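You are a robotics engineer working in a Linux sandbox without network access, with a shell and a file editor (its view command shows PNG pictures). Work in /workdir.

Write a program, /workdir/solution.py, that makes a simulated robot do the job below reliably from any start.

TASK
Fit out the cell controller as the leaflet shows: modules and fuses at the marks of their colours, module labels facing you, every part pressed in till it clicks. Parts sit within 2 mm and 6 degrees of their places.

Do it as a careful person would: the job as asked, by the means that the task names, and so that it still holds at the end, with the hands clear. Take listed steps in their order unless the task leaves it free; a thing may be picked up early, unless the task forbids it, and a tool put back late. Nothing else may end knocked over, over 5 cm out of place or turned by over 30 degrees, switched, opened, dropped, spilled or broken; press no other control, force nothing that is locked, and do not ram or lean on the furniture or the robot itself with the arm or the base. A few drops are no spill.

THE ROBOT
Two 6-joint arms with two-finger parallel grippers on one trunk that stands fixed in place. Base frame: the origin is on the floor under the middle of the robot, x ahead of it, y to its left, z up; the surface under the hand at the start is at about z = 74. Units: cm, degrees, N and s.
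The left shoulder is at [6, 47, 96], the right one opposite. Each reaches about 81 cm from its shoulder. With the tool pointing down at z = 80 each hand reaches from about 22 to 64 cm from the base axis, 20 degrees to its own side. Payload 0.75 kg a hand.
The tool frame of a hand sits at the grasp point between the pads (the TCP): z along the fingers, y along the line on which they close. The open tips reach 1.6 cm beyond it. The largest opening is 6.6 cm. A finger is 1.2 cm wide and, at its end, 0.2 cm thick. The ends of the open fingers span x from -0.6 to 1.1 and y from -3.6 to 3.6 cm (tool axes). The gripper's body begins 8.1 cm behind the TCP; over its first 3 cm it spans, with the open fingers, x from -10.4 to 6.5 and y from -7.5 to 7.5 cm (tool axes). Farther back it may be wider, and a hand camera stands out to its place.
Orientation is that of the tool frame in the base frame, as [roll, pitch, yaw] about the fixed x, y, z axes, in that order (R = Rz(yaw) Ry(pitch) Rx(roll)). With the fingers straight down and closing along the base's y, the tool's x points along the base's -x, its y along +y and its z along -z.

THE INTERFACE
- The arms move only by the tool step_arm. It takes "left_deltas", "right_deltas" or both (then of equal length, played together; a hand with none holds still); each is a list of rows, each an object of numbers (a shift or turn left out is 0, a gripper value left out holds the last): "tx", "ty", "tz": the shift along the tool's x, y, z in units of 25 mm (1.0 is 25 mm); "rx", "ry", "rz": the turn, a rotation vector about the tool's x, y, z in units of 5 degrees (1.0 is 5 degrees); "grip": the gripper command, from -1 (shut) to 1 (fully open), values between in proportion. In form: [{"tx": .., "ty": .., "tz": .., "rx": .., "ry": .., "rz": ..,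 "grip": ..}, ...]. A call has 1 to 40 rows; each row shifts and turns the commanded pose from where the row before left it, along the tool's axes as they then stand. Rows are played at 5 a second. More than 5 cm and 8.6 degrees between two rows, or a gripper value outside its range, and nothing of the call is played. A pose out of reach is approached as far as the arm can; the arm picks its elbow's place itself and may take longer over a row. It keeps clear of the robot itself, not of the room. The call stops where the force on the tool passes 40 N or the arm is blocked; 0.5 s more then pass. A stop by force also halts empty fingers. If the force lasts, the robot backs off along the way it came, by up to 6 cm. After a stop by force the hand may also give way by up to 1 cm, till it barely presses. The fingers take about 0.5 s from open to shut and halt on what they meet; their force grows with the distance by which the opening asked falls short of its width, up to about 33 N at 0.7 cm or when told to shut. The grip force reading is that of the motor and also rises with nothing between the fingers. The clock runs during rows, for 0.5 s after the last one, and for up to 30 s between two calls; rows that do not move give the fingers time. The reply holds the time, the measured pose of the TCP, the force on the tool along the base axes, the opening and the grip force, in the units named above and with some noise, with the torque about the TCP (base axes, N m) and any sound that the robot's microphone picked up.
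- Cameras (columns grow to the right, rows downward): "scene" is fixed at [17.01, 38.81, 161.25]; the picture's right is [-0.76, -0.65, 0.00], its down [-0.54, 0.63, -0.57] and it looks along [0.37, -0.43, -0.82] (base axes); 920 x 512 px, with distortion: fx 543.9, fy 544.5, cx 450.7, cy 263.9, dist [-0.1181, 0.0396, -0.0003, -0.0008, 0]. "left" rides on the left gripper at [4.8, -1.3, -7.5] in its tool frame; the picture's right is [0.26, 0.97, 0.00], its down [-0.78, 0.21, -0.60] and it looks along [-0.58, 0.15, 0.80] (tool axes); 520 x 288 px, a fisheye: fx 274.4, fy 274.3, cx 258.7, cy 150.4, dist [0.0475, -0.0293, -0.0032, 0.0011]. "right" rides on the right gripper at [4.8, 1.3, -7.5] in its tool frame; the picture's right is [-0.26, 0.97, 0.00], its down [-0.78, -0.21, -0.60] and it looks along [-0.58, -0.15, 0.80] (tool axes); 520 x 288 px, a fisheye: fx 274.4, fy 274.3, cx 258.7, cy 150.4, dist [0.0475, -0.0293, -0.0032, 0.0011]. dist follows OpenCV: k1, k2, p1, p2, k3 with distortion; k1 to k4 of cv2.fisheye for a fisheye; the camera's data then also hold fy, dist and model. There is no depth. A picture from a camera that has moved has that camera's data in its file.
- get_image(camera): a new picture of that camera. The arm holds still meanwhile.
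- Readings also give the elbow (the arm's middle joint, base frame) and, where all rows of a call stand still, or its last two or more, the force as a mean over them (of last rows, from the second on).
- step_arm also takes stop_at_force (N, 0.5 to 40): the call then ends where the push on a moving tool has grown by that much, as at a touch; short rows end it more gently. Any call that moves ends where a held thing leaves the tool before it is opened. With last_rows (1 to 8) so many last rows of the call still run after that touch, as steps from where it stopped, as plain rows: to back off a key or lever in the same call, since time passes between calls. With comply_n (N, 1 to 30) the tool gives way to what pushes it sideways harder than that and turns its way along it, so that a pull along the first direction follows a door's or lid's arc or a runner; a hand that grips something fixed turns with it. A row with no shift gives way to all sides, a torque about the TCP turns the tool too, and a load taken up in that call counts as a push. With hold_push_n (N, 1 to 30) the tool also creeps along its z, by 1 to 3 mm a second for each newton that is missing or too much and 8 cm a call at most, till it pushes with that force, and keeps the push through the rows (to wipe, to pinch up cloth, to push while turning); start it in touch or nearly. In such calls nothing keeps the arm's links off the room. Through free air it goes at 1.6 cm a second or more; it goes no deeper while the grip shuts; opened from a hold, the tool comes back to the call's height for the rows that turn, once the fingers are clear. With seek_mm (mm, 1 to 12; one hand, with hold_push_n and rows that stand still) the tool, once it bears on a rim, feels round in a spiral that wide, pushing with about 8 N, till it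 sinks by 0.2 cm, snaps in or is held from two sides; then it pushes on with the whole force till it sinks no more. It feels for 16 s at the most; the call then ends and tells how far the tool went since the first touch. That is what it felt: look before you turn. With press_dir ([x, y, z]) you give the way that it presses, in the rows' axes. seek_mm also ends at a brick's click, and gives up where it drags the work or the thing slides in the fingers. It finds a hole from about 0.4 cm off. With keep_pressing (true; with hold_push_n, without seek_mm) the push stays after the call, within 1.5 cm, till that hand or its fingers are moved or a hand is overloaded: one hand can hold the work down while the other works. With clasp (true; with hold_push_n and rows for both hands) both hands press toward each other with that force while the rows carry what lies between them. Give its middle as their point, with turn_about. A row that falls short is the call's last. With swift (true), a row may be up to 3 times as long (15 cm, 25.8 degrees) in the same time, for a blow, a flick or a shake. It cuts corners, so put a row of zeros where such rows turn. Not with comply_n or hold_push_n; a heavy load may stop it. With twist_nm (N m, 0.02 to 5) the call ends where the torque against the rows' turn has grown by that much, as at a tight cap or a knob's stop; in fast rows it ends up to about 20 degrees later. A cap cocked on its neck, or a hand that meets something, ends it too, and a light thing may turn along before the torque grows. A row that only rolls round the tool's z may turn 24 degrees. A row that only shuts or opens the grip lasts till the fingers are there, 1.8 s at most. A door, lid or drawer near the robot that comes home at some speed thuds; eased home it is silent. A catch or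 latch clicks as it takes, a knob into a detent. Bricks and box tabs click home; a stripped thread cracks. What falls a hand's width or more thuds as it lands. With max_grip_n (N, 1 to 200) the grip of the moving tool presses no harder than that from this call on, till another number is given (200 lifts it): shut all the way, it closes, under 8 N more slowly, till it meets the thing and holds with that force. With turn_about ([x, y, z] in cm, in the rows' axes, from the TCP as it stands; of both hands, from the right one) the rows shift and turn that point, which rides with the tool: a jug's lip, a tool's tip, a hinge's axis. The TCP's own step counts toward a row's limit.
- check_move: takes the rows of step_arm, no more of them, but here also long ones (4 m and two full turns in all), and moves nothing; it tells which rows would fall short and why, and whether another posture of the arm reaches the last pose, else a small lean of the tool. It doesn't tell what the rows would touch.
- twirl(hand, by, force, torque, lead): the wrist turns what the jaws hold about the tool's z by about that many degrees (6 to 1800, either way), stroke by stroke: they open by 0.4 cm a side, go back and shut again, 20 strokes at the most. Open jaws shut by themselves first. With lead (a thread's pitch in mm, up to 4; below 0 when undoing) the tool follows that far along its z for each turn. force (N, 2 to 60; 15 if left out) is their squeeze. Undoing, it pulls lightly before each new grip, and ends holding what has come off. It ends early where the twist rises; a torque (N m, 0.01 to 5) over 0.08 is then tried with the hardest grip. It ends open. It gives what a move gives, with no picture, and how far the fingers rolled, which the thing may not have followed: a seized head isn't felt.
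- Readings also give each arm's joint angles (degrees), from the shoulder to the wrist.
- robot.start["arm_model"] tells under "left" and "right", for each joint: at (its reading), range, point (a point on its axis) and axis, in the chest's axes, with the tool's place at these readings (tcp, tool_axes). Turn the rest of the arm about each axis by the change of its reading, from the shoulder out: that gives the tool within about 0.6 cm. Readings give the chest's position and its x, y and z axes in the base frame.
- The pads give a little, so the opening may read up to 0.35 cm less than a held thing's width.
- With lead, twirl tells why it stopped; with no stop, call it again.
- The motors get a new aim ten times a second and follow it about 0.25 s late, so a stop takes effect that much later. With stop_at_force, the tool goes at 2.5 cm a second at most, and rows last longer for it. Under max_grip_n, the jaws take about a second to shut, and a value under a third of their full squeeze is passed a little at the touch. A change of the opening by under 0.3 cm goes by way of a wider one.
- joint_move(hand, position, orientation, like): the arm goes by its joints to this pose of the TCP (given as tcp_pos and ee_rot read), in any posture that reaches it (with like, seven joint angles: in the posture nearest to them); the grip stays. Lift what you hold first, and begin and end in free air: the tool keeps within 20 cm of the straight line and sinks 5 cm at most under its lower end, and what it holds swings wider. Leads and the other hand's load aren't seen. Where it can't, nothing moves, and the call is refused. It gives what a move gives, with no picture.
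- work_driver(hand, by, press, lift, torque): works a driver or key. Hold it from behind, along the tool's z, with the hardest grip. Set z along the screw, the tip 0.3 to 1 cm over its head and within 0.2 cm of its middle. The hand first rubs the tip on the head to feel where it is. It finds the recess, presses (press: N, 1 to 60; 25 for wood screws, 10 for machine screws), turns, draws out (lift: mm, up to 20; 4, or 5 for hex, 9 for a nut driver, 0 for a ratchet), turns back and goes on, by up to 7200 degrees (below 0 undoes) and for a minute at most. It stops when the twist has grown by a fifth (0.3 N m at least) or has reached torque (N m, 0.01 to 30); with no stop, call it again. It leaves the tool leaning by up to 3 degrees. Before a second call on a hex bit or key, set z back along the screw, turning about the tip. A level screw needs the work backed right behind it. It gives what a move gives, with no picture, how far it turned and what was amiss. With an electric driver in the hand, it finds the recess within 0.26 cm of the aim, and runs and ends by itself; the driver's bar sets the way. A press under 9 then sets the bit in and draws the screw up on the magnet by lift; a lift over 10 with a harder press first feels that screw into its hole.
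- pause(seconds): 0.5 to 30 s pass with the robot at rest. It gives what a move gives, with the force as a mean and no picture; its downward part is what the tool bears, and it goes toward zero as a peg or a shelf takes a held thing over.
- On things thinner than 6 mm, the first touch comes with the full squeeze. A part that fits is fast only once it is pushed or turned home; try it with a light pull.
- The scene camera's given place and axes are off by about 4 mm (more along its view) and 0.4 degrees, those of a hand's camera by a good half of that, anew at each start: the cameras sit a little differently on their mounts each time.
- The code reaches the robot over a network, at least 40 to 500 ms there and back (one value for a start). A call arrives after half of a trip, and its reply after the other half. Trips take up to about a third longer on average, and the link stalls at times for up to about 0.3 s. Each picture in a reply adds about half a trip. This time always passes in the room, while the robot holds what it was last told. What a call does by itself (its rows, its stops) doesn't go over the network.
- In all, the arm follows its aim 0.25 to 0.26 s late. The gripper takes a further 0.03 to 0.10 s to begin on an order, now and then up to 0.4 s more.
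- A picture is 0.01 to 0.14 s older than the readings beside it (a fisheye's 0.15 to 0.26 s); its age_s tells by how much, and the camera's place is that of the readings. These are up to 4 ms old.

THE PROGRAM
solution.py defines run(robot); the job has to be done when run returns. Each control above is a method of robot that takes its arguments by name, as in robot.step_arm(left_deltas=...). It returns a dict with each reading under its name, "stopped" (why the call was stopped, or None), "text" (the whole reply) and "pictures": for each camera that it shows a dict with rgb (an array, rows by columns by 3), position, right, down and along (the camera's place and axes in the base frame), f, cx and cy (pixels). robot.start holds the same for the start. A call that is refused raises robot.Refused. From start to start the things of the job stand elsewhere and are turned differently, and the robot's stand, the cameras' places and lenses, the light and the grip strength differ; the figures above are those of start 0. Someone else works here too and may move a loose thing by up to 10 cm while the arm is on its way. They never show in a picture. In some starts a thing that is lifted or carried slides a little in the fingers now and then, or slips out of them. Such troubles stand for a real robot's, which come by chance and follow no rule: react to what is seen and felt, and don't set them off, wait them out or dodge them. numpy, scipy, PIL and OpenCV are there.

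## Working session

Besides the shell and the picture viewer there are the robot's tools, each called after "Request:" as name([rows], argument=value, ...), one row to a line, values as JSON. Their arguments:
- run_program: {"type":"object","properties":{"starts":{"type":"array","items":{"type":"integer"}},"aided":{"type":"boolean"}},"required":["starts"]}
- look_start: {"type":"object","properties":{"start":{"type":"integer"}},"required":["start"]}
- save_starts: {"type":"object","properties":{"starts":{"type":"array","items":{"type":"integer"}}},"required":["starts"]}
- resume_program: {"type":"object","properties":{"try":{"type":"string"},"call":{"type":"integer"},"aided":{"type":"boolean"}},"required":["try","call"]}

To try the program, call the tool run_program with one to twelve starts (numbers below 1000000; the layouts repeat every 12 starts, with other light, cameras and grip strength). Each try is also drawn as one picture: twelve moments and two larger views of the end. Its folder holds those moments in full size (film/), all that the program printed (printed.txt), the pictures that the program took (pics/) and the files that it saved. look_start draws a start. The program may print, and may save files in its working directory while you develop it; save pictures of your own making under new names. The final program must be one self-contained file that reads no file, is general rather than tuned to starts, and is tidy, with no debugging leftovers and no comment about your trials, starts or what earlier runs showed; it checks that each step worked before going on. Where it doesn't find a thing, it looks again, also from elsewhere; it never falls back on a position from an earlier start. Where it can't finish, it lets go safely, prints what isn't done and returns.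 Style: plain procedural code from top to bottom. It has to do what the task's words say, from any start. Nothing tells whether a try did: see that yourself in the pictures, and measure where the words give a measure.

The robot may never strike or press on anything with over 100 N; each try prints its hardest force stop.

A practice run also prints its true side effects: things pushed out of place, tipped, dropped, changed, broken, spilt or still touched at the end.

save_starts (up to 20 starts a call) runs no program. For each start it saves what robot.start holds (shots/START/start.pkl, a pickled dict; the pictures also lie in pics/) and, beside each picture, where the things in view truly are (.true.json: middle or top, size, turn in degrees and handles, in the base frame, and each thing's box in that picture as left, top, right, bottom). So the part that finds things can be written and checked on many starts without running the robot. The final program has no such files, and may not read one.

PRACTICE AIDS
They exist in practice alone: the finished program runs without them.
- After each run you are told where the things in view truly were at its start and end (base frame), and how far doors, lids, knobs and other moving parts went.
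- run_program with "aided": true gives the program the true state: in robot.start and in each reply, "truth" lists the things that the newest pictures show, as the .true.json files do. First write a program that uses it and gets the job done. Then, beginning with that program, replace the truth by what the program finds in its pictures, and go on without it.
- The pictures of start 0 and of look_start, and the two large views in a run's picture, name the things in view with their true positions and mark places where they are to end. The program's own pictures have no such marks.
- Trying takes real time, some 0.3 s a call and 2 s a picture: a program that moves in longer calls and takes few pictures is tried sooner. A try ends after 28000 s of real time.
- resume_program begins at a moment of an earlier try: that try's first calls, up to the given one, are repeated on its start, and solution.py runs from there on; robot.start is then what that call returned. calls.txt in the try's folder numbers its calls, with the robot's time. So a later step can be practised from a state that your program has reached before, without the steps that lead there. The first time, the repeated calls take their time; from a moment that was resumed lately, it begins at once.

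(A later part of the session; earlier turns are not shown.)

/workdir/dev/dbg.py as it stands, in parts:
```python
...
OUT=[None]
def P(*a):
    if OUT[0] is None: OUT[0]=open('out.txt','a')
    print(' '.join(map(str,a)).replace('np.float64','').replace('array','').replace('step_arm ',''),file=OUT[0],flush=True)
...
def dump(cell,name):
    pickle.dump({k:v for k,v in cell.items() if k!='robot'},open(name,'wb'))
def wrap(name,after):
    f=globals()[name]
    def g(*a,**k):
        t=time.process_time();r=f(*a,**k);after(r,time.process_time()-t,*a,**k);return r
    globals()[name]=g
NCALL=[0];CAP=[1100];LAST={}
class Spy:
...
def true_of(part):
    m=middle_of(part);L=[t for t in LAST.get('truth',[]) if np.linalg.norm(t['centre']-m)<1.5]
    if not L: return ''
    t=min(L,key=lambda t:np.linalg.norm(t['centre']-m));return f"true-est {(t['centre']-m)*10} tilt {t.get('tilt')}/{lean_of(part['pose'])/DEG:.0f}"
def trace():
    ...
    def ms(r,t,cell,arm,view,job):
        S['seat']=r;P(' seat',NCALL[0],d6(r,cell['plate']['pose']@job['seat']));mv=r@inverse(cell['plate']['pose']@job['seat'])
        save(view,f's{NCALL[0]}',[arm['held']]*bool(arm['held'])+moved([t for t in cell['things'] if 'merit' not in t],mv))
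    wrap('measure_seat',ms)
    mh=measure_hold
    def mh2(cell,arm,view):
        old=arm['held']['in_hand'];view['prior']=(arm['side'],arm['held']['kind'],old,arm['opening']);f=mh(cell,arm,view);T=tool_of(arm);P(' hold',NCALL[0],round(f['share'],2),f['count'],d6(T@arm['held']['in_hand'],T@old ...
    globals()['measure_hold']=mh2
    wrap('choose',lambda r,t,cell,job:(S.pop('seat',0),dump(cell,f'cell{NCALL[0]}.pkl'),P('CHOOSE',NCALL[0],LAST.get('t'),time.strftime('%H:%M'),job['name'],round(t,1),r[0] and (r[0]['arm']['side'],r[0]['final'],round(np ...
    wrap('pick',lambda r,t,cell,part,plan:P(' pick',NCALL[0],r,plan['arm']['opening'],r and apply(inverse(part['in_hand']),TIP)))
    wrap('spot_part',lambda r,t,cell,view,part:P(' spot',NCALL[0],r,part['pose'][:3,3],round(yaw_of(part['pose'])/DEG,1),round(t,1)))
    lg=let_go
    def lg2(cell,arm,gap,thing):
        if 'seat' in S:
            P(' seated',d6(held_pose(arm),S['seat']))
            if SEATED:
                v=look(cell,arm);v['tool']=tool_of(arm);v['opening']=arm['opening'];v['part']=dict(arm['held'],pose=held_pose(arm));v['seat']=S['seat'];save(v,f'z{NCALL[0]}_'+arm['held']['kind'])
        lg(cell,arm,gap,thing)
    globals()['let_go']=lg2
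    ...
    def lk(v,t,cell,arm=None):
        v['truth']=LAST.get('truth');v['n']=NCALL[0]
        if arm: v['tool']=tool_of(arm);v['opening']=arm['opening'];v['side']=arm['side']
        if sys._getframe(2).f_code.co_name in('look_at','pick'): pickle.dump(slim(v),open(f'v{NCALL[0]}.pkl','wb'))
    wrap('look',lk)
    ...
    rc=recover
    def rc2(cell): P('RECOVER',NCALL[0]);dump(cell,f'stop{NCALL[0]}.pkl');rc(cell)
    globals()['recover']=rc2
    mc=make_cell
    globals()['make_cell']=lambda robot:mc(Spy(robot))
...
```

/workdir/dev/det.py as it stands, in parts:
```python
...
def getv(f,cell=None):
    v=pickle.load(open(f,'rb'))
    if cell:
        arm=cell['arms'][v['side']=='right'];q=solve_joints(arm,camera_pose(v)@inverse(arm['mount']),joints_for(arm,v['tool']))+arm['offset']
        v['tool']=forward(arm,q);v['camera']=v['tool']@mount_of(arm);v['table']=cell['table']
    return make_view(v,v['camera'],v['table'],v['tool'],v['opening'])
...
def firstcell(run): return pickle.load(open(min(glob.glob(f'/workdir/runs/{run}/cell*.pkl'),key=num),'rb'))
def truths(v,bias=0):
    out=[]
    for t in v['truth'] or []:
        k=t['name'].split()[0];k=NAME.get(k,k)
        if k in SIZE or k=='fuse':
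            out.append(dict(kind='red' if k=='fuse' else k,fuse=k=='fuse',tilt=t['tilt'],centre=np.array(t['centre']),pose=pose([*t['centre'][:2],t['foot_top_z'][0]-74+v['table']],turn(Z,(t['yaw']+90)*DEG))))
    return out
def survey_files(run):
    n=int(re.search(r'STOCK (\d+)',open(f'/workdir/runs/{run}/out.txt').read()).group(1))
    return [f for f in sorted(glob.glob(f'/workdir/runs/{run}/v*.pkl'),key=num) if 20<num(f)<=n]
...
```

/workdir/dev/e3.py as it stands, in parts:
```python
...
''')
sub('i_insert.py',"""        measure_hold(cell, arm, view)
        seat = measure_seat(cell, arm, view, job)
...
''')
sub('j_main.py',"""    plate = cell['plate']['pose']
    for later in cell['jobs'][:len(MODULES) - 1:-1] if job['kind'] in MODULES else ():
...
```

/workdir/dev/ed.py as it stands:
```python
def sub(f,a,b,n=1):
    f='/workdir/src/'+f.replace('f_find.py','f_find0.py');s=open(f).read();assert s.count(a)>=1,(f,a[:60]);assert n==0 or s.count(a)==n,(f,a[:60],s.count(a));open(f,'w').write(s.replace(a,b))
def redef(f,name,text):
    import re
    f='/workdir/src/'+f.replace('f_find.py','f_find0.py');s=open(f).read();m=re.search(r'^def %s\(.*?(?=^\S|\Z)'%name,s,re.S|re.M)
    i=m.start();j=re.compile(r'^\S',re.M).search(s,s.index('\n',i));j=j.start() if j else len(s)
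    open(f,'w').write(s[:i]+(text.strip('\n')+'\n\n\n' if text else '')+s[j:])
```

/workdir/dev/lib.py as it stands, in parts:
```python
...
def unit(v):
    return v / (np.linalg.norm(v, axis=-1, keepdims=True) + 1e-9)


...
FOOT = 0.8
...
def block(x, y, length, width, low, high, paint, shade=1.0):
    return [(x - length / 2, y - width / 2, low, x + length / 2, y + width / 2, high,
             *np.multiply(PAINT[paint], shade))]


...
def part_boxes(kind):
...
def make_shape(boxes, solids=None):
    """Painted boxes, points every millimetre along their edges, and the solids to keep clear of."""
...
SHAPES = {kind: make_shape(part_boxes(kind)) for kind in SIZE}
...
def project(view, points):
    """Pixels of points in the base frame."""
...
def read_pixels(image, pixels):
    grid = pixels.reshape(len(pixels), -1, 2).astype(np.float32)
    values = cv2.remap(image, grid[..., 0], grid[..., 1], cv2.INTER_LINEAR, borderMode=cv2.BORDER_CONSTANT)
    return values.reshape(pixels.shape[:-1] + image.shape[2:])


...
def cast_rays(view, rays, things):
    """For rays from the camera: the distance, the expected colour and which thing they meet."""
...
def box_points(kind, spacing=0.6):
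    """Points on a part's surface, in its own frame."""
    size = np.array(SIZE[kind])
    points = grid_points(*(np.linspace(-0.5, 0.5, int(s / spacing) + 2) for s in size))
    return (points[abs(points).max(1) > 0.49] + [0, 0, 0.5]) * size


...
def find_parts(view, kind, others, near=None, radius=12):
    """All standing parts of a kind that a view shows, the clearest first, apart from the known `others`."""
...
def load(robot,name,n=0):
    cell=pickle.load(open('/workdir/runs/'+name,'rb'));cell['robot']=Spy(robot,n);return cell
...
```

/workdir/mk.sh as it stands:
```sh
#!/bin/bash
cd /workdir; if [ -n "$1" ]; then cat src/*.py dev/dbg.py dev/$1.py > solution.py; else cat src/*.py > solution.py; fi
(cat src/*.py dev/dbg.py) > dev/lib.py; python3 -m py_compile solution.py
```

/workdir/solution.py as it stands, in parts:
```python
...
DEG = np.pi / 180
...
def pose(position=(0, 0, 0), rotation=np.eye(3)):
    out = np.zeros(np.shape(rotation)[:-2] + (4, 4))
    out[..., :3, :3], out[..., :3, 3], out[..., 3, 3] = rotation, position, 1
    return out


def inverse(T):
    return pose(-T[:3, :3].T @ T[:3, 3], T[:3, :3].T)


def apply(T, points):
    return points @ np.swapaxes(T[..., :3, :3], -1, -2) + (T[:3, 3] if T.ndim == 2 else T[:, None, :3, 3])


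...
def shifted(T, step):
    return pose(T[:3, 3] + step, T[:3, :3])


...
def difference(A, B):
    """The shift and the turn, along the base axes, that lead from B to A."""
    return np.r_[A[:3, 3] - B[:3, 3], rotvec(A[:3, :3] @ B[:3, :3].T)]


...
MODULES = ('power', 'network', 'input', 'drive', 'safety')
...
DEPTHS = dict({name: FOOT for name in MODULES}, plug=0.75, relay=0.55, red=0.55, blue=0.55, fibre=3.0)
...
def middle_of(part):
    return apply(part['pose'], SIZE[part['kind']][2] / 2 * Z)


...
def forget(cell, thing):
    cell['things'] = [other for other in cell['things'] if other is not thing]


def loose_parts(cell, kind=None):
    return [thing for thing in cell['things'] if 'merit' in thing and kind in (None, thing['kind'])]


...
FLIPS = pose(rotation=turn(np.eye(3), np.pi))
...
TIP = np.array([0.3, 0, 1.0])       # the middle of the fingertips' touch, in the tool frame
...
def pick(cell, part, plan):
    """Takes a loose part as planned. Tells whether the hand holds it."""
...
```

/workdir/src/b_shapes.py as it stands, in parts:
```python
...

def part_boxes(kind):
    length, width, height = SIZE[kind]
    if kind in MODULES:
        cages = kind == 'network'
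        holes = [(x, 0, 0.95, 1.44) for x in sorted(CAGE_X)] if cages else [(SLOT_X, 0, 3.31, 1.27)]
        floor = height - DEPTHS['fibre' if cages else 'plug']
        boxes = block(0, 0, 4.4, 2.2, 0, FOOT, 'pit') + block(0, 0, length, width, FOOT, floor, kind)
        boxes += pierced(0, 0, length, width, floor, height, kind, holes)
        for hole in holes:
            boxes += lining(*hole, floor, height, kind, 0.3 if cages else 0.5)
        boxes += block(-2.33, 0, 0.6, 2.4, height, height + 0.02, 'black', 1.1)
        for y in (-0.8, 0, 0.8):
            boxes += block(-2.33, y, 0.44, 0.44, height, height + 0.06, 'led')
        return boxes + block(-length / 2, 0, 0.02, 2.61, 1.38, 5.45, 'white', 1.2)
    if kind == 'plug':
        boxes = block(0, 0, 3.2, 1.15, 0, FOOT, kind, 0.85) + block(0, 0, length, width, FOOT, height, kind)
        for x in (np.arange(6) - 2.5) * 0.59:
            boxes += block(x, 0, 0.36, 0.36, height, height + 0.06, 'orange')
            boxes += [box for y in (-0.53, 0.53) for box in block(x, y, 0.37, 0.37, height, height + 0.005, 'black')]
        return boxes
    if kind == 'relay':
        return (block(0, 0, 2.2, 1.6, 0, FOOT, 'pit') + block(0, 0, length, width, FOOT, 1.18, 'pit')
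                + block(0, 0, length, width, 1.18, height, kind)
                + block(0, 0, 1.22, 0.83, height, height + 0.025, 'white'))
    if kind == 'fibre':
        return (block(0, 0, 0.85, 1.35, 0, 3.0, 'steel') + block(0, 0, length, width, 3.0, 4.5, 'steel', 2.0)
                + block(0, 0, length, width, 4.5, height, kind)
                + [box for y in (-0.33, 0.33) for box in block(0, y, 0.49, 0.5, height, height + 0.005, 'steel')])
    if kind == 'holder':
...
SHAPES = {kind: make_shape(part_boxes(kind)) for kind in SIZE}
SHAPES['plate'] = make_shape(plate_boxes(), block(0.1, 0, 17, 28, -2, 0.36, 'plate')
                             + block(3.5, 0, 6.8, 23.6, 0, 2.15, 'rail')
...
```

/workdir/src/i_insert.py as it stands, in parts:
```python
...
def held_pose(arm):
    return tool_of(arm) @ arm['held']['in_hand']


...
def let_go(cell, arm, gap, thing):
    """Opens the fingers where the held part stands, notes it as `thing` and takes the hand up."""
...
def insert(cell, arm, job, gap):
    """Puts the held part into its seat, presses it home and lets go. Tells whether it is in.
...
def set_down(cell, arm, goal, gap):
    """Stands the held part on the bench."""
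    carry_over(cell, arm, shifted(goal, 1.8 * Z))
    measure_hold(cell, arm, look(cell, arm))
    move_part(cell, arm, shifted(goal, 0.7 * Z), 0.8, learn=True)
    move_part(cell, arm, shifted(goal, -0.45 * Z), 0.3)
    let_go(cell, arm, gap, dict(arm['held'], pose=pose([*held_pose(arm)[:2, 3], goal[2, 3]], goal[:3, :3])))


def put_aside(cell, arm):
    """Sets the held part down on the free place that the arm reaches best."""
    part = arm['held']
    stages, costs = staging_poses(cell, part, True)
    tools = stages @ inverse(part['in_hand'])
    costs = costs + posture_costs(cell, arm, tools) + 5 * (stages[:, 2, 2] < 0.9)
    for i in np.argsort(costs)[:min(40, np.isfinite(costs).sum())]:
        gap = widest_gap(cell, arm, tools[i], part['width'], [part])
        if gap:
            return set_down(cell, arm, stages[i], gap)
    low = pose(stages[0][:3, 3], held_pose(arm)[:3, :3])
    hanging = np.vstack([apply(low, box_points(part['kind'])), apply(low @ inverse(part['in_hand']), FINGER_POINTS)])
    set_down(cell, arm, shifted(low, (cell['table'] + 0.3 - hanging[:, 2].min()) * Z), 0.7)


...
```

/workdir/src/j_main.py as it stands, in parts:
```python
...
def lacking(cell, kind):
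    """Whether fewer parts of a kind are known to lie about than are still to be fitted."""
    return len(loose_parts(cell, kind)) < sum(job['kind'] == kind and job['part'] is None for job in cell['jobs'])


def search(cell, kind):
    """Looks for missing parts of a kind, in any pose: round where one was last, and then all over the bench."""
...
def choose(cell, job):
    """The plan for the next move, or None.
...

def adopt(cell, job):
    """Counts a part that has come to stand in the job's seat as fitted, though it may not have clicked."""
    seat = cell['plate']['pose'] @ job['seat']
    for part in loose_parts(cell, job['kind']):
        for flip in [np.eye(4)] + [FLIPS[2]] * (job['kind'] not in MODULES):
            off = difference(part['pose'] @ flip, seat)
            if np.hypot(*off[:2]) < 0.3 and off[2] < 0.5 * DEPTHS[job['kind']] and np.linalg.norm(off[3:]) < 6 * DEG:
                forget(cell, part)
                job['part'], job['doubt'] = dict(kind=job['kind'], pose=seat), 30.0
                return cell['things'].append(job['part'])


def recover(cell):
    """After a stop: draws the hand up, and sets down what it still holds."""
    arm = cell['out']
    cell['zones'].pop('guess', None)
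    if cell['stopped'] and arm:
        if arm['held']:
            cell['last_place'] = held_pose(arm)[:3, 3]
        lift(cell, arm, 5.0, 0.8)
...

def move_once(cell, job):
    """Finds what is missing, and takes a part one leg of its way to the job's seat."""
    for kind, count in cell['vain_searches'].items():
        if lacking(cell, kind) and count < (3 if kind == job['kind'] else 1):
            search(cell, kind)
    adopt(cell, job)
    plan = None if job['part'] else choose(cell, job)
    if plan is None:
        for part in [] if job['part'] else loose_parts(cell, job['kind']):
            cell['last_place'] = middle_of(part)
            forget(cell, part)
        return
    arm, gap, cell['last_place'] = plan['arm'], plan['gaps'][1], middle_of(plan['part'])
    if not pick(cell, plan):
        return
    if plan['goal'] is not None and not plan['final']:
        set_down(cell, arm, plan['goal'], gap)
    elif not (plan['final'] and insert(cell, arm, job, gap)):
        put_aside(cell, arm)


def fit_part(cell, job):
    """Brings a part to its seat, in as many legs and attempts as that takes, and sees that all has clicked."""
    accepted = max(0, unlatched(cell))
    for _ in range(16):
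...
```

```bash
cd /workdir/dev; cat > /tmp/e1.py <<'EOF'
from ed import *
redef('j_main.py','adopt','''
def adopt(cell, job):
    """Counts a part that has come to stand in the job's seat as fitted, though it may not have clicked."""
    seat = cell['plate']['pose'] @ job['seat']
    for part in loose_parts(cell, job['kind']):
        turns = [np.eye(4)] if job['kind'] in MODULES else [np.eye(4), FLIPS[2]]
        off = min((difference(part['pose'] @ flip, seat) for flip in turns), key=lambda d: np.linalg.norm(d[3:]))
        if np.hypot(*off[:2]) < 0.3 and off[2] < 0.5 * DEPTHS[job['kind']] and np.linalg.norm(off[3:]) < 6 * DEG:
            forget(cell, part)
            job['part'], job['doubt'] = dict(kind=job['kind'], pose=seat), 30.0
            cell['things'].append(job['part'])
            return


def lose_track(cell, part):
    """Forgets a loose part, so that it is looked for anew, beginning where it was."""
    cell['last_place'] = middle_of(part)
    forget(cell, part)
''')
redef('j_main.py','move_once','''
def move_once(cell, job):
    """Finds what is missing, and takes a part one leg of its way to the job's seat."""
    for kind, count in cell['vain_searches'].items():
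        if lacking(cell, kind) and count < (3 if kind == job['kind'] else 1):
            search(cell, kind)
    adopt(cell, job)
    if job['part']:
        return
    plan = choose(cell, job)
    if plan is None:
        for part in loose_parts(cell, job['kind']):
            lose_track(cell, part)
        return
    arm, gap, cell['last_place'] = plan['arm'], plan['gaps'][1], middle_of(plan['part'])
    if not pick(cell, plan):
        return
    if plan['goal'] is None:
        put_aside(cell, arm)
    elif not plan['final']:
        set_down(cell, arm, plan['goal'], gap)
    elif not insert(cell, arm, job, gap):
        lose_track(cell, put_aside(cell, arm))
''')
sub('i_insert.py','''    """Stands the held part on the bench."""''','''    """Stands the held part on the bench, and gives it as it stands there."""''')
sub('i_insert.py','''    let_go(cell, arm, gap, dict(arm['held'], pose=pose([*held_pose(arm)[:2, 3], goal[2, 3]], goal[:3, :3])))
''','''    part = dict(arm['held'], pose=pose([*held_pose(arm)[:2, 3], goal[2, 3]], goal[:3, :3]))
    let_go(cell, arm, gap, part)
    return part
''')
sub('i_insert.py','''    set_down(cell, arm, shifted(low,''','''    return set_down(cell, arm, shifted(low,''')
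sub('i_insert.py','''on the free place that the arm reaches best."""''','''on the free place that the arm reaches best, and gives it as it lies there."""''')
EOF
python3 /tmp/e1.py
python3 - <<'EOF'
s=open('/workdir/dev/dbg.py').read()
a=s.index("    wrap('choose'");b=s.index("    wrap('spot_part'")
s=s[:a]+'''    wrap('choose',lambda r,t,cell,job:(S.pop('seat',0),dump(cell,f'cell{NCALL[0]}.pkl'),P('CHOOSE',NCALL[0],LAST.get('t'),time.strftime('%H:%M'),job['name'],round(t,1),r and (r['part']['kind'],r['arm']['side'],r['final'],round(np.arccos(min(1,-(r['start']@r['grasp'])[2,2]))/DEG),float(r['width']),np.array(r['gaps']),apply(r['grasp'],TIP),r['start'][:3,3],'RESCUE' if r['goal'] is None else r['goal'][:3,3],round(r['cost'],1)))))
    wrap('pick',lambda r,t,cell,plan:P(' pick',NCALL[0],r,plan['arm']['opening'],r and apply(inverse(plan['arm']['held']['in_hand']),TIP)))
    wrap('examine',lambda r,t,cell,g:P(' examine',NCALL[0],r,round(t),'guess',middle_of(g),round(g['score'],1),round(g['quality'],2),r and (lambda p:(middle_of(p),p['pose'][2,:3],round(p['score'],1),round(p['quality'],2),p['perched'],true_of(p)))(cell['things'][-1])))
    wrap('adopt',lambda r,t,cell,job:job['part'] and P('ADOPT',job['name']))
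    wrap('put_aside',lambda r,t,cell,arm:P('ASIDE',NCALL[0]))
'''+s[b:]
s=s.replace("in('look_at','pick')","in('look_from','pick')")
s=s.replace("def rc2(cell): P('RECOVER',NCALL[0]);dump(cell,f'stop{NCALL[0]}.pkl');rc(cell)","""def rc2(cell):
        if cell['stopped']: P('RECOVER',NCALL[0]);dump(cell,f'stop{NCALL[0]}.pkl')
        rc(cell)""")
s=s.replace("CAP=[1100]","CAP=[1800]")
s=s.replace("def P(*a):","def print_(*a): import builtins; builtins.print(*a)\ndef P(*a):")
open('/workdir/dev/dbg.py','w').write(s)
EOF
sed -i 's/RECOVER\\|SEARCH/RECOVER\\|ADOPT\\|RESCUE\\|SEARCH/' sum.sh; cat sum.sh; cd ..; ./mk.sh tr; python3 -m pyflakes solution.py 2>/dev/null | head; awk 'length>120{print FILENAME": "FNR": "length}' src/*.py; cat src/c_vision.py
```

```text
#!/bin/bash
for d in /workdir/runs/$1_*; do echo "== $(basename $d) repress $(grep -c REPRESS $d/out.txt) $(grep -h '^END' $d/out.txt)"; grep -h "RECOVER\|ADOPT\|RESCUE\|SEARCH\|UNSUITED\|RESULT.*False\|pick.*False\|CHOOSE.*None$\|DROP" $d/out.txt | sed 's/[][()'"'"']//g; s/  */ /g; s/ ,/,/g' | cut -c1-${W:-60} | tr '\n' '|'; echo; done
# ---------------------------------------------------------------- fitting shapes to pictures

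CONTRAST = (1.6 * np.eye(3) - 0.8 / 3).astype('f4')     # gloss and shade make hue a surer cue than brightness


def camera_pose(picture):
    axes = np.transpose([picture['right'], picture['down'], picture['along']])
    return pose(picture['position'], Rotation.from_matrix(axes).as_matrix())


def project(view, points):
    """Pixels of points in the base frame."""
    x, y, z = np.moveaxis((points - view['camera'][:3, 3]) @ view['camera'][:3, :3], -1, 0)
    d = view['dist']
    if view['model'] == 'fisheye':
        radius = np.hypot(x, y) + 1e-12
        angle = np.minimum(np.arctan2(radius, z), 1.4)
        a2 = angle * angle
        scale = angle * (1 + a2 * (d[0] + a2 * (d[1] + a2 * (d[2] + a2 * d[3])))) / radius
        u, v = x * scale, y * scale
    else:
        a, b = x / np.maximum(z, 1), y / np.maximum(z, 1)
        r2 = a * a + b * b
        scale = 1 + r2 * (d[0] + r2 * (d[1] + r2 * d[4]))
        u = a * scale + 2 * d[2] * a * b + d[3] * (r2 + 2 * a * a)
        v = b * scale + 2 * d[3] * a * b + d[2] * (r2 + 2 * b * b)
    return np.stack([u * view['f'] + view['cx'], v * view['fy'] + view['cy']], -1)


def read_pixels(image, pixels):
    grid = pixels.reshape(len(pixels), -1, 2).astype(np.float32)
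    values = cv2.remap(image, grid[..., 0], grid[..., 1], cv2.INTER_LINEAR, borderMode=cv2.BORDER_CONSTANT)
    return values.reshape(pixels.shape[:-1] + image.shape[2:])


def hit_boxes(origin, slopes, low, high):
    """Where rays enter boxes, and where they pass each pair of faces."""
    a, b = (low - origin) * slopes[:, None], (high - origin) * slopes[:, None]
    near, far = np.minimum(a, b), np.maximum(a, b)
    enter = np.maximum(np.maximum(near[..., 0], near[..., 1]), near[..., 2])
    leave = np.minimum(np.minimum(far[..., 0], far[..., 1]), far[..., 2])
    return np.where((enter <= leave) & (enter > 0), enter, np.inf), near


def cast_rays(view, rays, things):
    """For rays from the camera: the distance, the expected colour and which thing they meet."""
    origin = view['camera'][:3, 3]
    distance = (view['table'] - 0.3 - origin[2]) / np.minimum(rays[:, 2], -1e-3)
    colour = np.tile(np.array(PAINT['mat'], float), (len(rays), 1))
    owner = np.full(len(rays), -1)
    for index, thing in enumerate(things):
        shape, T = SHAPES[thing['kind']], thing['pose']
        start, local = apply(inverse(T), origin), rays @ T[:3, :3]
        slopes = 1 / np.where(abs(local) < 1e-9, 1e-9, local)
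        i = np.flatnonzero(hit_boxes(start, slopes, shape['bounds'][:3], shape['bounds'][3:])[0][:, 0] < distance)
        if len(i):
            enter, near = hit_boxes(*(a.astype('f4') for a in (start, slopes[i], shape['low'], shape['high'])))
            each, box = np.arange(len(i)), enter.argmin(1)
            first, axis = enter[each, box], near[each, box].argmax(1)
            keep = first < distance[i]
            i, box, axis = i[keep], box[keep], axis[keep]
            light = 0.6 - 0.4 * np.sign(local[i, axis]) * T[2, axis]
            distance[i], colour[i], owner[i] = first[keep], shape['colour'][box] * light[:, None], index
    return distance, colour, owner


def visible_edges(view, targets, others, gap=3.0, side=2.2, hidden_too=False):
    """Points on the targets' edges, `gap` pixels apart, that should show as clean colour steps."""
    things, origin = targets + others, view['camera'][:3, 3]
    shapes = [SHAPES[t['kind']] for t in targets]
    points = np.vstack([apply(t['pose'], s['points']) for t, s in zip(targets, shapes)])
    tangent = np.vstack([t['pose'][:3, :3].T[s['along']] for t, s in zip(targets, shapes)])
    rank = np.concatenate([s['rank'] for s in shapes])
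    pixels = project(view, points)
    step = project(view, points + 0.1 * tangent) - pixels
    length, distance = np.linalg.norm(step, axis=1) + 1e-9, np.linalg.norm(points - origin, axis=1)
    rays = (points - origin) / distance[:, None]
    keep = rank % 2 ** np.clip(np.round(np.log2(gap / length)), 0, 5).astype(int) == 0
    keep &= (rays @ view['camera'][:3, 2] > 0.3) & (length > 0.025 * view['f'] / distance)
    if not hidden_too:
        keep &= read_pixels(view['open'], pixels) > 0.99
    i = np.flatnonzero(keep)
    i = i[cast_rays(view, rays[i], things)[0] > distance[i] - 0.03]
    across = unit(np.cross(rays[i], tangent[i])) / view['f']
    _, colour, owner = cast_rays(view, np.vstack([rays[i] + s * across for s in (-side, -0.3, 0.3, side)]), things)
    colour, owner = colour.reshape(4, -1, 3), owner.reshape(4, -1)[1:3]
    normal = np.stack([-step[i, 1], step[i, 0]], 1) / length[i, None]
    normal *= np.sign(((project(view, origin + rays[i] + across) - pixels[i]) * normal).sum(1))[:, None]
    jumps = np.linalg.norm(np.diff(colour, axis=0), axis=2)
    keep = (jumps[1] > 18) & (jumps[0] < 14) & (jumps[2] < 14) & ((owner >= 0) & (owner < len(targets))).any(0)
    return dict(points=points[i[keep]], tangent=tangent[i[keep]], pixels=pixels[i[keep]], normal=normal[keep],
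                change=unit((colour[2] - colour[1]) @ CONTRAST)[keep], steel=(colour[1:3, keep, 0] < 0).any(0))


def match_edges(view, edges, reach):
    """How far along its normal each edge really lies (pixels), and how clearly it shows."""
    steps = np.arange(-reach - 1, reach + 1.01, 0.5)
    line = read_pixels(view['contrast'], edges['pixels'][:, None] + steps[:, None] * edges['normal'][:, None])
    slope = line[:, 3:] + line[:, 2:-1] - line[:, 1:-2] - line[:, :-3]
    steps = (steps[3:] + steps[:-3]) / 2
    size = np.linalg.norm(slope, axis=2)
    strength = np.where(edges['steel'][:, None], size, (slope * edges['change'][:, None]).sum(2))
    agree = (strength / (size + 1e-6))[:, 1:-1]
    before, here, after = strength[:, :-2], strength[:, 1:-1], strength[:, 2:]
    peak = (here >= before) & (here > after) & (here > 6) & (agree > 0.5)
    score = peak * np.sqrt(abs(here)) * agree ** 2 / (1 + (steps[1:-1] / (0.7 * reach)) ** 2)
    best = np.arange(len(score)), score.argmax(1)
    a, b, c = before[best], here[best], after[best]
    offset = steps[best[1] + 1] + 0.25 * np.clip((a - c) / np.minimum(a - 2 * b + c, -1e-6), -1, 1)
    return offset, peak[best] * np.minimum(b / 30, 1)


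def moved(things, move):
    return [dict(thing, pose=move @ thing['pose']) for thing in things]


def edge_errors(view, points, normal, wanted, centre):
    """How far edge points lie from where the picture shows them, and how a move about `centre` changes that."""
    pixels = project(view, points)
    slope = np.stack([((project(view, points + 1e-3 * e) - pixels) * normal).sum(1) for e in (X, Y, Z)], 1) * 1e3
    return np.c_[((wanted - pixels) * normal).sum(1), slope, np.cross(points - centre, slope)]


def fit_edges(views, targets, others, about, spread, reaches, move=np.eye(4), axes=np.eye(3)):
    """The rigid move of the targets that lays their edges best on those in the views.

    `spread` is how far they may be off: shifts along `axes`, and turns about these at the point `about`.
    The result tells the move, its covariance, and how many and what share of the edges were found.
    """
    both = np.kron(np.eye(2), axes)
    prior = both @ np.diag(1 / np.square(spread)) @ both.T
    result = dict(move=move, covariance=np.linalg.inv(prior), count=0, share=0.0, scatter=1.0)
    for reach in reaches:
        matches, clarity = [], []
        for view in views:
            edges = visible_edges(view, moved(targets, move), others)
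            if len(edges['points']) >= 8:
                offset, clear = match_edges(view, edges, reach)
                wanted, clarity = edges['pixels'] + offset[:, None] * edges['normal'], np.r_[clarity, clear]
                matches.append((view, apply(inverse(move), edges['points']), edges['normal'], wanted))
        if not matches:
            return dict(result, count=0, share=0.0)
        for _ in range(4):
            centre = apply(move, about)
            rows = np.vstack([edge_errors(view, apply(move, rest), normal, wanted, centre)
                              for view, rest, normal, wanted in matches])
            error, J = rows[:, 0], rows[:, 1:]
            weight = clarity / (1 + (error / (0.25 * reach)) ** 2)
            covariance = np.linalg.inv((J.T * weight) @ J + prior)
            so_far = np.r_[centre - about, rotvec(move[:3, :3])]
            move = nudged(move, covariance @ ((J.T * weight) @ error - prior @ so_far), centre)
        found = (abs(error) < 1) & (clarity > 0)
        result = dict(move=move, covariance=covariance, count=int(found.sum()), share=found.mean(),
                      scatter=np.minimum(abs(error), 1).mean())
    return result


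def slopes_of(view, blur):
    """The picture's colour slopes along columns and rows, nearly of unit length where they are clear."""
    key = 'slopes', round(blur, 1)
    if key not in view:
        image = cv2.GaussianBlur(view['contrast'], (0, 0), key[1])
        slopes = np.dstack([cv2.Sobel(image, -1, 1, 0), cv2.Sobel(image, -1, 0, 1)]) / 8
        slopes *= (view['open'] / np.sqrt((slopes * slopes).sum(2) + 9))[..., None]
        view[key] = np.pad(slopes, ((1, 1), (1, 1), (0, 0)))
    return view[key]


def score_edges(view, edges, pixels, blur):
    """How well the edges agree with the picture, for many ways to lay them on it."""
    slopes = slopes_of(view, blur)
    column, row = np.moveaxis(np.rint(pixels + 1).astype(int), -1, 0)
    seen = slopes[np.clip(row, 0, slopes.shape[0] - 1), np.clip(column, 0, slopes.shape[1] - 1)]
    expected = np.hstack([edges['change'] * edges['normal'][:, :1], edges['change'] * edges['normal'][:, 1:]])
    score = np.einsum('...nc,nc->...', seen, (expected * ~edges['steel'][:, None]).astype('f4'))
    (nx, ny), steel = edges['normal'][edges['steel']].T[..., None], seen[..., edges['steel'], :]
    across, along = steel[..., :3] * nx + steel[..., 3:] * ny, steel[..., :3] * ny - steel[..., 3:] * nx
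    return score + (np.linalg.norm(across, axis=-1) - np.linalg.norm(along, axis=-1)).sum(-1)


def search_edges(view, targets, others, axis, about, angles, ways, reach, count=13):
    """The best of many moves of the targets: turns about an axis, and shifts along two ways."""
    grid = np.linspace(-reach, reach, count)
    pitch = (grid[1] - grid[0]) * view['f'] / np.linalg.norm(about - view['camera'][:3, 3])
    best = 0.0, np.eye(4)
    for angle in angles:
        move = nudged(np.eye(4), np.r_[0, 0, 0, angle * axis], about)
        edges = visible_edges(view, moved(targets, move), others, max(3, pitch * 2), 1.0, hidden_too=True)
        if len(edges['points']) >= 8:
            u, v = ((project(view, edges['points'] + 0.1 * way) - edges['pixels']) / 0.1 for way in ways)
            pixels = edges['pixels'] + grid[:, None, None, None] * u + grid[:, None, None] * v
            score = score_edges(view, edges, pixels, max(1.0, 0.6 * pitch)) / len(edges['points'])
            i, j = np.unravel_index(score.argmax(), score.shape)
            if score[i, j] > best[0]:
                best = score[i, j], shifted(move, grid[i] * ways[0] + grid[j] * ways[1])
    return best


def finger_outlines(opening):
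    """The corners of the convex pieces that make up both fingers, in the tool frame."""
    return [piece * [1, side, 1] + [0, side * opening / 2, 0] for side in (-1, 1) for piece in FINGER]


def greenness(colours):
    return colours[..., 1] / (colours[..., [0, 2]].max(-1) + 1)


def make_view(picture, camera, table, tool=None, opening=None):
    """A picture made ready for fitting; 'open' is 1 where neither a finger nor the border is."""
    view = dict(picture, camera=camera, table=table)
    view['image'] = cv2.GaussianBlur(picture['rgb'].astype('f4'), (0, 0), 0.6)
    covered = np.zeros(picture['rgb'].shape[:2], np.uint8)
    if tool is not None:
        blend = np.linspace(0, 1, 6)[:, None, None, None]
        for corners in finger_outlines(opening):
            points = apply(tool, (corners[:, None] * blend + corners * (1 - blend)).reshape(-1, 3))
            points = points[(points - camera[:3, 3]) @ camera[:3, 2] > 0.3]
            cv2.fillConvexPoly(covered, cv2.convexHull(np.rint(project(view, points)).astype(np.int32)), 1)
        covered = cv2.dilate(covered, cv2.getStructuringElement(cv2.MORPH_ELLIPSE, (11, 11)))
    view['open'] = np.pad(1 - covered[3:-3, 3:-3], 3).astype('f4')
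    mat = view['image'][view['open'] > 0]
    mat = mat[greenness(mat) > max(1.1, np.percentile(greenness(mat), 60))]
    if len(mat) > 500:
        view['image'] *= np.array(PAINT['mat'], 'f4') / np.median(mat, 0)
    view['contrast'] = view['image'] @ CONTRAST
    view['image'] = np.where(picture['rgb'] > 247, np.maximum(view['image'], 225), view['image'])
    return view

Traceback (most recent call last):
  File "/tmp/e1.py", line 1, in <module>
    from ed import *
ModuleNotFoundError: No module named 'ed'
```

```bash
cd /workdir; cat src/d_kin.py; cat dev/det.py
```

```text
# ---------------------------------------------------------------- arm kinematics

JOINTS = [0, 1, 3, 4, 5, 6]
STIFFNESS = np.array([120, 330, 280, 45, 85, 20])       # N m for a radian
LEARNING = np.array([0.6, 0.7, 0.35, 0.35, 0.35, 0.35])
SAG = np.array([0, 1.5, 0.65, 0, 0, 0]) * DEG            # how far the joints rest beyond their aim
PLAY = np.array([0.35, 0.9, 0.25, 0.15, 0.15, 0.25]) * DEG  # how far they trail it either way


def make_arm(robot, side):
    """The state of one arm. Joint angles are signed as on the right arm."""
    model, start = robot.start['arm_model'][side], robot.start
    points = np.array(model['point'], float)
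    upper = points[3] - points[1]
    sign = 1 if side == 'right' else -1
    signs = np.array([sign, 1, 1, sign, 1, sign])
    limits = np.sort(np.array(model['range'])[JOINTS] * signs[:, None]) * DEG
    axes = [[-sign * .256, .9667, 0], [-.776, -sign * .2055, -.5965], [-.5766, -sign * .1528, .8026]]
    arm = dict(side=side, sign=sign, low=limits[:, 0], high=limits[:, 1],
               shoulder=points[1] + start['chest position'], upper=np.linalg.norm(upper),
               bend=np.arctan2(np.hypot(*upper[:2]), upper[2]) - model['at'][1] * DEG,
               fore=np.linalg.norm(points[5] - points[3]), hand=np.linalg.norm(model['tcp'] - points[5]),
               mount=pose([4.765, sign * 1.26, -7.5], Rotation.from_matrix(np.transpose(axes)).as_matrix()),
               offset=np.zeros(6), mount_error=np.zeros(6), heading=np.ones(6), sag=SAG, play=PLAY, held=None, grip=1.0,
               read=np.array(start[side + '_joint angles'])[JOINTS] * signs * DEG, signs=signs)
    arm['bias'] = (camera_pose(start['pictures'][side]) @ inverse(arm['mount']))[:3, 3] - start[side + '_tcp_pos']
    take_reading(arm, start)
    arm['command'] = arm['read'].copy()
    return arm


def chain(arm, q):
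    """The tool's pose, and each joint's axis and a point on it, for one or many joint vectors."""
    q = np.moveaxis(q, -1, 0)
    waist = turn(Z, q[0])
    elbow = arm['shoulder'] + arm['upper'] * (waist @ turn(Y, q[1] + arm['bend']))[..., 2]
    fore = waist @ turn(Y, q[1] + q[2])
    wrist = elbow + arm['fore'] * fore[..., 2]
    hand = fore @ turn(Z, q[3]) @ turn(Y, q[4])
    shoulder = arm['shoulder'] + 0 * wrist
    axes = np.stack([Z + 0 * wrist, waist[..., 1], waist[..., 1], fore[..., 2], hand[..., 1], hand[..., 2]], -2)
    pivots = np.stack([shoulder, shoulder, elbow, wrist, wrist, wrist], -2)
    return pose(wrist + arm['hand'] * hand[..., 2], hand @ turn(Z, q[5])), axes, pivots


def forward(arm, q):
    return chain(arm, q)[0]


def jacobian(arm, q, point):
    _, axes, pivots = chain(arm, q)
    return np.vstack([np.cross(axes, point - pivots).T, axes.T])


def solve_joints(arm, T, near=None):
    """Joint vectors for one or many tool poses, with the wrist bent the way that `near` has it."""
    to_wrist = T[..., :3, 3] - arm['hand'] * T[..., :3, 2] - arm['shoulder']
    x, y, z = np.moveaxis(to_wrist, -1, 0)
    a, b = arm['upper'], arm['fore']
    elbow = np.arccos(np.clip((x * x + y * y + z * z - a * a - b * b) / (2 * a * b), -1, 1))
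    waist = np.arctan2(y, x)
    lift = np.arctan2(np.hypot(x, y), z) - np.arctan2(b * np.sin(elbow), a + b * np.cos(elbow))
    rest = np.swapaxes(turn(Z, waist) @ turn(Y, lift + elbow), -1, -2) @ T[..., :3, :3]
    way = 1 if near is None or near[4] >= 0 else -1
    roll = np.arctan2(way * rest[..., 1, 2], way * rest[..., 0, 2])
    pitch = way * np.arccos(np.clip(rest[..., 2, 2], -1, 1))
    spin = np.arctan2(way * rest[..., 2, 1], -way * rest[..., 2, 0])
    q = np.stack([waist, lift - arm['bend'], elbow + arm['bend'], roll, pitch, spin], -1)
    return q if near is None else near + wrapped(q - near)


def take_reading(arm, reply):
    side = arm['side']
    rotation = Rotation.from_euler('xyz', reply[side + '_ee_rot'], degrees=True).as_matrix()
    arm['read'] = solve_joints(arm, pose(reply[side + '_tcp_pos'] + arm['bias'], rotation), arm['read'])
    arm['opening'] = reply[side + '_opening']
    arm['force'] = np.array(reply[side + '_wrist_force'], float)


def joints_of(arm):
    """Where the joints truly are: the readings plus the offsets that the calibration found."""
    return arm['read'] + arm['offset']


def tool_of(arm):
    return forward(arm, joints_of(arm))


def mount_of(arm):
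    return arm['mount'] @ pose(arm['mount_error'][:3], turn(arm['mount_error'][3:], 1.0))


def leaning(pitch, heading=0.0, camera_on_top=True):
    """The tool's axes with the fingers leaning from straight down toward `heading`, closing level."""
    roll = turn(Z, np.pi if camera_on_top else 0.0)
    return turn(Z, heading) @ turn(Y, np.pi - pitch) @ roll


def joint_room(arm, q):
    """How far joint vectors stay inside the joints' ranges and short of a straight elbow or wrist.

    The shoulder counts as having more room, since it sags beyond its aim.
    """
    read = q - arm['offset']
    return np.minimum(np.minimum(read - arm['low'], arm['high'] + 2 * SAG - read).min(-1),
                      np.minimum(read[..., 2] - arm['bend'] - 6 * DEG, read[..., 4] - 8 * DEG))


def joints_for(arm, T):
    q = solve_joints(arm, T)
    return wrapped(q - arm['offset']) + arm['offset']


# ---------------------------------------------------------------- keeping clear of things

def grid_points(*axes):
    return np.stack(np.meshgrid(*axes, indexing='ij'), -1).reshape(-1, len(axes))


def finger_points():
    rows = []
    for z in (1.55, 1.1, 0.7, 0.3, -0.1, -0.5, -0.9, -1.4, -2, -2.8, -3.6):
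        t = (1.6 - z) / 5.2
        rows.append(grid_points(np.linspace(-0.4 - 1.2 * t, 1.05 + 1.3 * t, 4), [0.4 * t, 0.25 + 2.3 * t], [z]))
    return np.vstack(rows + [grid_points([-2.8, -1, 1, 2.8], [0.5, 2.5], [-4.8, -6, -7.5])])


FINGER = [np.array([(0.13, 0, 1.4), (0.91, 0, 1.45), (-0.23, 0.1, 1.0), (0.93, 0.37, 1.1), (-2.84, 0.98, -6.8),
                    (2.33, 0.4, -3.9), (-1.37, 2, -3.3), (2.13, 2.42, -4.3)]),
          np.array([(2 + 0.88 * np.cos(a), y, -5.25 + 0.88 * np.sin(a))
                    for a in np.arange(10) * np.pi / 5 for y in (0.52, 2.44)]),
          grid_points([-1.5, 2.3], [0.52, 2.44], [-8.1, -6])]
FINGER_POINTS = finger_points()
BODY_POINTS = np.vstack([grid_points([-2, 2], np.linspace(-7, 7, 9), [-8.6, -10.6]),
                         grid_points([3.5, 6], [-2.5, 0, 2.5], [-7.5, -10.6]),
                         [(x, y, z) for x, z in ((-4, -11), (-6, -10.8), (-7.8, -10.4), (-9.5, -10), (-10.3, -11.6),
                                                 (-8, -13.5)) for y in (-2, -0.7, 0.7, 2)]])
BODY_RADIUS, LINK_RADIUS = 0.6, 4.5


def box_points(kind, spacing=0.6):
    """Points on a part's surface, in its own frame."""
    size = np.array(SIZE[kind])
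    points = grid_points(*(np.linspace(-0.5, 0.5, int(s / spacing) + 2) for s in size))
    return (points[abs(points).max(1) > 0.49] + [0, 0, 0.5]) * size


def zone(place, box):
    return dict(kind='plate', pose=place, solids=np.array([box]))


def distance_to(things, points):
    """Each point's distance from the nearest of the things; negative inside one."""
    nearest = np.full(points.shape[:-1], np.inf)
    for thing in things:
        local = apply(inverse(thing['pose']), points)
        for solid in thing.get('solids', SHAPES[thing['kind']]['solids']):
            out = np.maximum(solid[:3] - local, local - solid[3:])
            nearest = np.minimum(nearest, np.linalg.norm(np.maximum(out, 0), axis=-1) + np.minimum(out.max(-1), 0))
    return nearest


def clearance(cell, arm, q, opening, ignore=(), load=None):
    """The least gap between the arm (and a load in its fingers) and the room, over joint vectors."""
    tool, _, pivots = chain(arm, np.atleast_2d(q))
    fingers = np.vstack([(FINGER_POINTS + [0, opening / 2, 0]) * [1, side, 1] for side in (-1, 1)])
    groups = [(apply(tool, fingers), 0.0), (apply(tool, BODY_POINTS), BODY_RADIUS),
              (apply(tool, np.outer([-14, -17, -20], Z)), LINK_RADIUS),
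              (pivots[:, 2:3] + (pivots[:, 3:4] - pivots[:, 2:3]) * np.linspace(0, 1, 6)[:, None], LINK_RADIUS)]
    if load is not None:
        groups.append((apply(tool @ load['in_hand'], box_points(load['kind'], 1.5)), 0.0))
    points = np.concatenate([p for p, _ in groups], 1)
    radius = np.concatenate([np.full(p.shape[1], r) for p, r in groups])
    things = [t for t in (*cell['things'], *cell['zones'].values()) if not any(t is other for other in (*ignore, load))]
    return (np.minimum(distance_to(things, points), points[..., 2] - cell['table']) - radius).min()


from lib import *
import glob,sys,re
from multiprocessing import Pool
NAME={'terminal':'plug','plug-in':'fuse'}
def getv(f,cell=None):
    v=pickle.load(open(f,'rb'))
    if cell:
        arm=cell['arms'][v['side']=='right'];q=solve_joints(arm,camera_pose(v)@inverse(arm['mount']),joints_for(arm,v['tool']))+arm['offset']
        v['tool']=forward(arm,q);v['camera']=v['tool']@mount_of(arm);v['table']=cell['table']
    return make_view(v,v['camera'],v['table'],v['tool'],v['opening'])
def num(f): return int(re.findall(r'(\d+)\.pkl',f)[0])
def firstcell(run): return pickle.load(open(min(glob.glob(f'/workdir/runs/{run}/cell*.pkl'),key=num),'rb'))
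def truths(v,bias=0):
    out=[]
    for t in v['truth'] or []:
        k=t['name'].split()[0];k=NAME.get(k,k)
        if k in SIZE or k=='fuse':
            out.append(dict(kind='red' if k=='fuse' else k,fuse=k=='fuse',tilt=t['tilt'],centre=np.array(t['centre']),pose=pose([*t['centre'][:2],t['foot_top_z'][0]-74+v['table']],turn(Z,(t['yaw']+90)*DEG))))
    return out
def survey_files(run):
    n=int(re.search(r'STOCK (\d+)',open(f'/workdir/runs/{run}/out.txt').read()).group(1))
    return [f for f in sorted(glob.glob(f'/workdir/runs/{run}/v*.pkl'),key=num) if 20<num(f)<=n]
def one(run):
    cell=firstcell(run);res=[]
    for f in survey_files(run):
        v=getv(f,cell);T=truths(v);found={}
        hold=[t for t in cell['things'] if t['kind']=='holder']
        for k in KINDS:
            if k!='holder': found[k]=find_parts(v,k,[cell['plate']]+hold)
        used=set()
        for t in T:
            ks=['red','blue'] if t['fuse'] else ['power'] if t['kind']=='input' else [t['kind']]
            m=[p for k in ks for p in found[k] if np.linalg.norm((p['pose']-t['pose'])[:2,3])<1.6]
            used|={id(p) for p in m}
            pts=apply(t['pose'],box_points(t['kind']));o=v['camera'][:3,3]
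            vis=((read_pixels(v['open'],project(v,pts))>.99)&(cast_rays(v,unit(pts-o),[t]+[x for x in T if x is not t])[2]<=0)).mean()
            d=np.linalg.norm(middle_of(t)-o)
            if m:
                p=max(m,key=lambda p:p['quality']);dy=wrapped(yaw_of(p['pose'])-yaw_of(t['pose']))
                if t['kind'] not in MODULES: dy=wrapped(2*dy)/2
                res.append((run,num(f),t['kind'],'ok' if abs(dy)<10*DEG else 'yaw',vis,d,p['quality'],p['brightness'],t['pose'][:2,3]))
            else: res.append((run,num(f),t['kind'],'miss',vis,d,0,0,t['pose'][:2,3]))
        res+=[(run,num(f),k,'false',1,0,p['quality'],p['brightness'],p['pose'][:2,3]) for k in found for p in found[k] if id(p) not in used]
    return res
if __name__=='__main__':
    runs=sys.argv[1:] or [f'023_start{i}' for i in range(12,24)]
    R=sum(Pool(2).map(one,runs),[]);pickle.dump(R,open('det.pkl','wb'))
    for k in SIZE:
        G=[r for r in R if r[2]==k];V=[r for r in G if r[3]!='false' and r[4]>.8 and r[5]<38]
        if V: print(k,'visible',len(V),'miss',sum(r[3]=='miss' for r in V),'yaw',sum(r[3]=='yaw' for r in G),'false',sum(r[3]=='false' for r in G),'q',np.percentile([r[6] for r in V if r[3]=='ok'],[5,25,50]),'misses by run',[sum(r[3]=='miss' for r in V if r[0]==x) for x in runs])
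```

```bash
cd /workdir/dev; cp /tmp/e1.py e1.py; python3 e1.py; rm e1.py; cd ..; ./mk.sh tr; awk 'length>120{print FILENAME": "FNR": "length}' src/*.py; cd dev; export OMP_NUM_THREADS=1 OPENBLAS_NUM_THREADS=1; time python3 det.py 023_start12 023_start13 023_start14 023_start15 023_start16 023_start17
```

```text
power visible 25 miss 2 yaw 0 false 0 q [0.75 0.83 0.86] misses by run [0, 0, 1, 0, 0, 1]
network visible 27 miss 0 yaw 0 false 0 q [0.87 0.94 0.96] misses by run [0, 0, 0, 0, 0, 0]
input visible 21 miss 3 yaw 0 false 0 q [0.61 0.67 0.75] misses by run [1, 0, 1, 1, 0, 0]
drive visible 28 miss 6 yaw 1 false 1 q [0.8  0.87 0.93] misses by run [2, 0, 2, 1, 0, 1]
safety visible 16 miss 0 yaw 0 false 1 q [0.88 0.94 0.95] misses by run [0, 0, 0, 0, 0, 0]
plug visible 101 miss 36 yaw 1 false 0 q [0.59 0.67 0.76] misses by run [6, 3, 7, 8, 6, 6]
relay visible 71 miss 0 yaw 11 false 0 q [0.85 0.94 0.97] misses by run [0, 0, 0, 0, 0, 0]
red visible 42 miss 2 yaw 3 false 0 q [0.78 0.91 0.97] misses by run [0, 2, 0, 0, 0, 0]
fibre visible 27 miss 4 yaw 0 false 0 q [0.66 0.74 0.79] misses by run [1, 0, 0, 1, 1, 1]
real	2m6.178s
user	3m59.314s
sys	0m0.418s
```

```bash
cd /workdir/dev; export OMP_NUM_THREADS=1 OPENBLAS_NUM_THREADS=1; cat > det2.py <<'EOF'
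from det import *
import lib
R=pickle.load(open('det.pkl','rb'))
print([(r[0][9:],r[1],round(r[4],2),round(r[5]),round(r[6],2)) for r in R if r[2]=='relay' and r[3]=='yaw'])
def onek(a):
    run,var=a
    B=part_boxes('plug')
    if var==1: B=[b for b in B if b[6]!=55]
    if var==2: B=[b for b in B if b[6]!=55];B[0]=block(0,0,3.2,1.15,0,FOOT,'plug',.5)[0]
    SHAPES['plug']=make_shape(B)
    cell=firstcell(run);res=[]
    for f in survey_files(run):
        v=getv(f,cell);T=truths(v)
        F=find_parts(v,'plug',[cell['plate']]+[t for t in cell['things'] if t['kind']=='holder'])
        for t in T:
            if t['kind']!='plug': continue
            m=[p for p in F if np.linalg.norm((p['pose']-t['pose'])[:2,3])<1.6]
            pts=apply(t['pose'],box_points(t['kind']));o=v['camera'][:3,3]
            vis=((read_pixels(v['open'],project(v,pts))>.99)&(cast_rays(v,unit(pts-o),[t]+[x for x in T if x is not t])[2]<=0)).mean()
            d=np.linalg.norm(middle_of(t)-o)
            if vis>.8 and d<38: res.append((max([p['quality'] for p in m],default=0),d,max([p['count'] for p in m],default=0)))
    return res
if __name__=='__main__':
    for var in (0,1,2):
        r=np.array(sum(Pool(2).map(onek,[(f'023_start{i}',var) for i in range(12,18)]),[]))
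        print(var,len(r),(r[:,0]==0).sum(),np.percentile(r[r[:,0]>0,0],[5,25,50,75]),np.median(r[:,2]),'miss dist',np.percentile(r[r[:,0]==0,1],[10,50,90]))
EOF
time python3 det2.py
```

```text
[('12', 72, np.float64(0.3), 46, np.float64(0.9)), ('12', 76, np.float64(0.95), 51, np.float64(0.69)), ('13', 34, np.float64(0.6), 41, np.float64(0.82)), ('13', 75, np.float64(0.6), 48, np.float64(0.75)), ('15', 31, np.float64(0.4), 38, np.float64(0.56)), ('15', 66, np.float64(0.9), 52, np.float64(0.56)), ('15', 72, np.float64(1.0), 51, np.float64(0.8)), ('16', 34, np.float64(0.61), 36, np.float64(0.59)), ('16', 85, np.float64(0.6), 44, np.float64(0.82)), ('17', 31, np.float64(0.57), 36, np.float64(0.74)), ('17', 76, np.float64(0.62), 49, np.float64(0.85))]
0 101 36 [0.59 0.67 0.76 0.83] 18.0 miss dist [29.87 31.12 34.29]
1 101 8 [0.58 0.66 0.73 0.79] 40.0 miss dist [29.96 30.23 31.27]
2 101 8 [0.58 0.66 0.73 0.79] 40.0 miss dist [29.96 30.23 31.27]
real	0m41.742s
user	1m19.381s
sys	0m0.295s
```

```bash
cd /workdir/dev; cat > e1.py <<'EOF'
from ed import *
sub('b_shapes.py','''            boxes += block(x, 0, 0.36, 0.36, height, height + 0.06, 'orange')
            boxes += [box for y in (-0.53, 0.53) for box in block(x, y, 0.37, 0.37, height, height + 0.005, 'black')]
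''','''            boxes += block(x, 0, 0.36, 0.36, height, height + 0.06, 'orange')
            for y in (-0.53, 0.53) if close_up else ():
                boxes += block(x, y, 0.37, 0.37, height, height + 0.005, 'black')
''')
sub('b_shapes.py','def part_boxes(kind):','def part_boxes(kind, close_up=False):')
sub('b_shapes.py','''SHAPES['plate'] = make''','''CLOSE_UPS = dict(plug=make_shape(part_boxes('plug', close_up=True)))
SHAPES['plate'] = make''')
sub('c_vision.py','''def cast_rays(view''','''def shape_of(thing, view):
    """A thing's shape, with its finest marks only where the camera is near enough to show them."""
    near = np.linalg.norm(thing['pose'][:3, 3] - view['camera'][:3, 3]) < 15
    return (CLOSE_UPS if near and thing['kind'] in CLOSE_UPS else SHAPES)[thing['kind']]


def cast_rays(view''')
sub('c_vision.py',"shape, T = SHAPES[thing['kind']], thing['pose']","shape, T = shape_of(thing, view), thing['pose']")
sub('c_vision.py',"shapes = [SHAPES[t['kind']] for t in targets]","shapes = [shape_of(t, view) for t in targets]")
EOF
python3 e1.py; cd ..; ./mk.sh tr; cat dev/perch.py
```

```text
from det import *
cv2.setNumThreads(1)
def prep(c, extra=()):
    cell=pickle.load(open(c['cell'],'rb'));V=[getv(f) for f in c['views']]
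    cell['things']+=list(extra)
    return cell,V
C=pickle.load(open('drops.pkl','rb'))
def series(run):
    extra=[];out={}
    for i,c in enumerate(C):
        if c['run']!=run: continue
        if ONLY and i not in ONLY: extra+=OLD[i][1];out[i]=OLD[i];continue
        cell,V=prep(c,extra);t=time.time();F=find_fallen(cell,V,c['kind'],c['near'],3);dt=time.time()-t
        T=c['truth'];F=sorted(F,key=lambda p:-p['score'])
        for p in F: p['merit']=1;p['d']=np.linalg.norm(middle_of(p)-T['centre']);p['dt']=abs(lean_of(p['pose'])/DEG-T['tilt']);p['ok']=p['d']<1.1 and p['dt']<12
        good=[p for p in F if p['ok']][:1];bad=[p for p in F if p['d']>1.5 or p['dt']>25][:1]
        print(i,'ok ' if F[0]['ok'] else 'BAD',c['kind'],'tilt',T['tilt'],' | '.join(f"{p['score']:.1f} q{p['quality']:.2f} n{p['count']} d{p['d']:.1f} t{lean_of(p['pose'])/DEG:.0f}" for p in F[:1]+(bad if F[0]['ok'] else good)),f'{dt:.0f}s',flush=True)
        extra+=good;out[i]=F,good
    return out
if __name__=='__main__':
    ONLY=list(map(int,sys.argv[1:]));OLD=pickle.load(open('perch.pkl','rb'))
    R={}
    for o in Pool(2).map(series,sorted({c['run'] for c in C}),1): R.update(o)
    pickle.dump(R,open('perch.pkl','wb'))
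```

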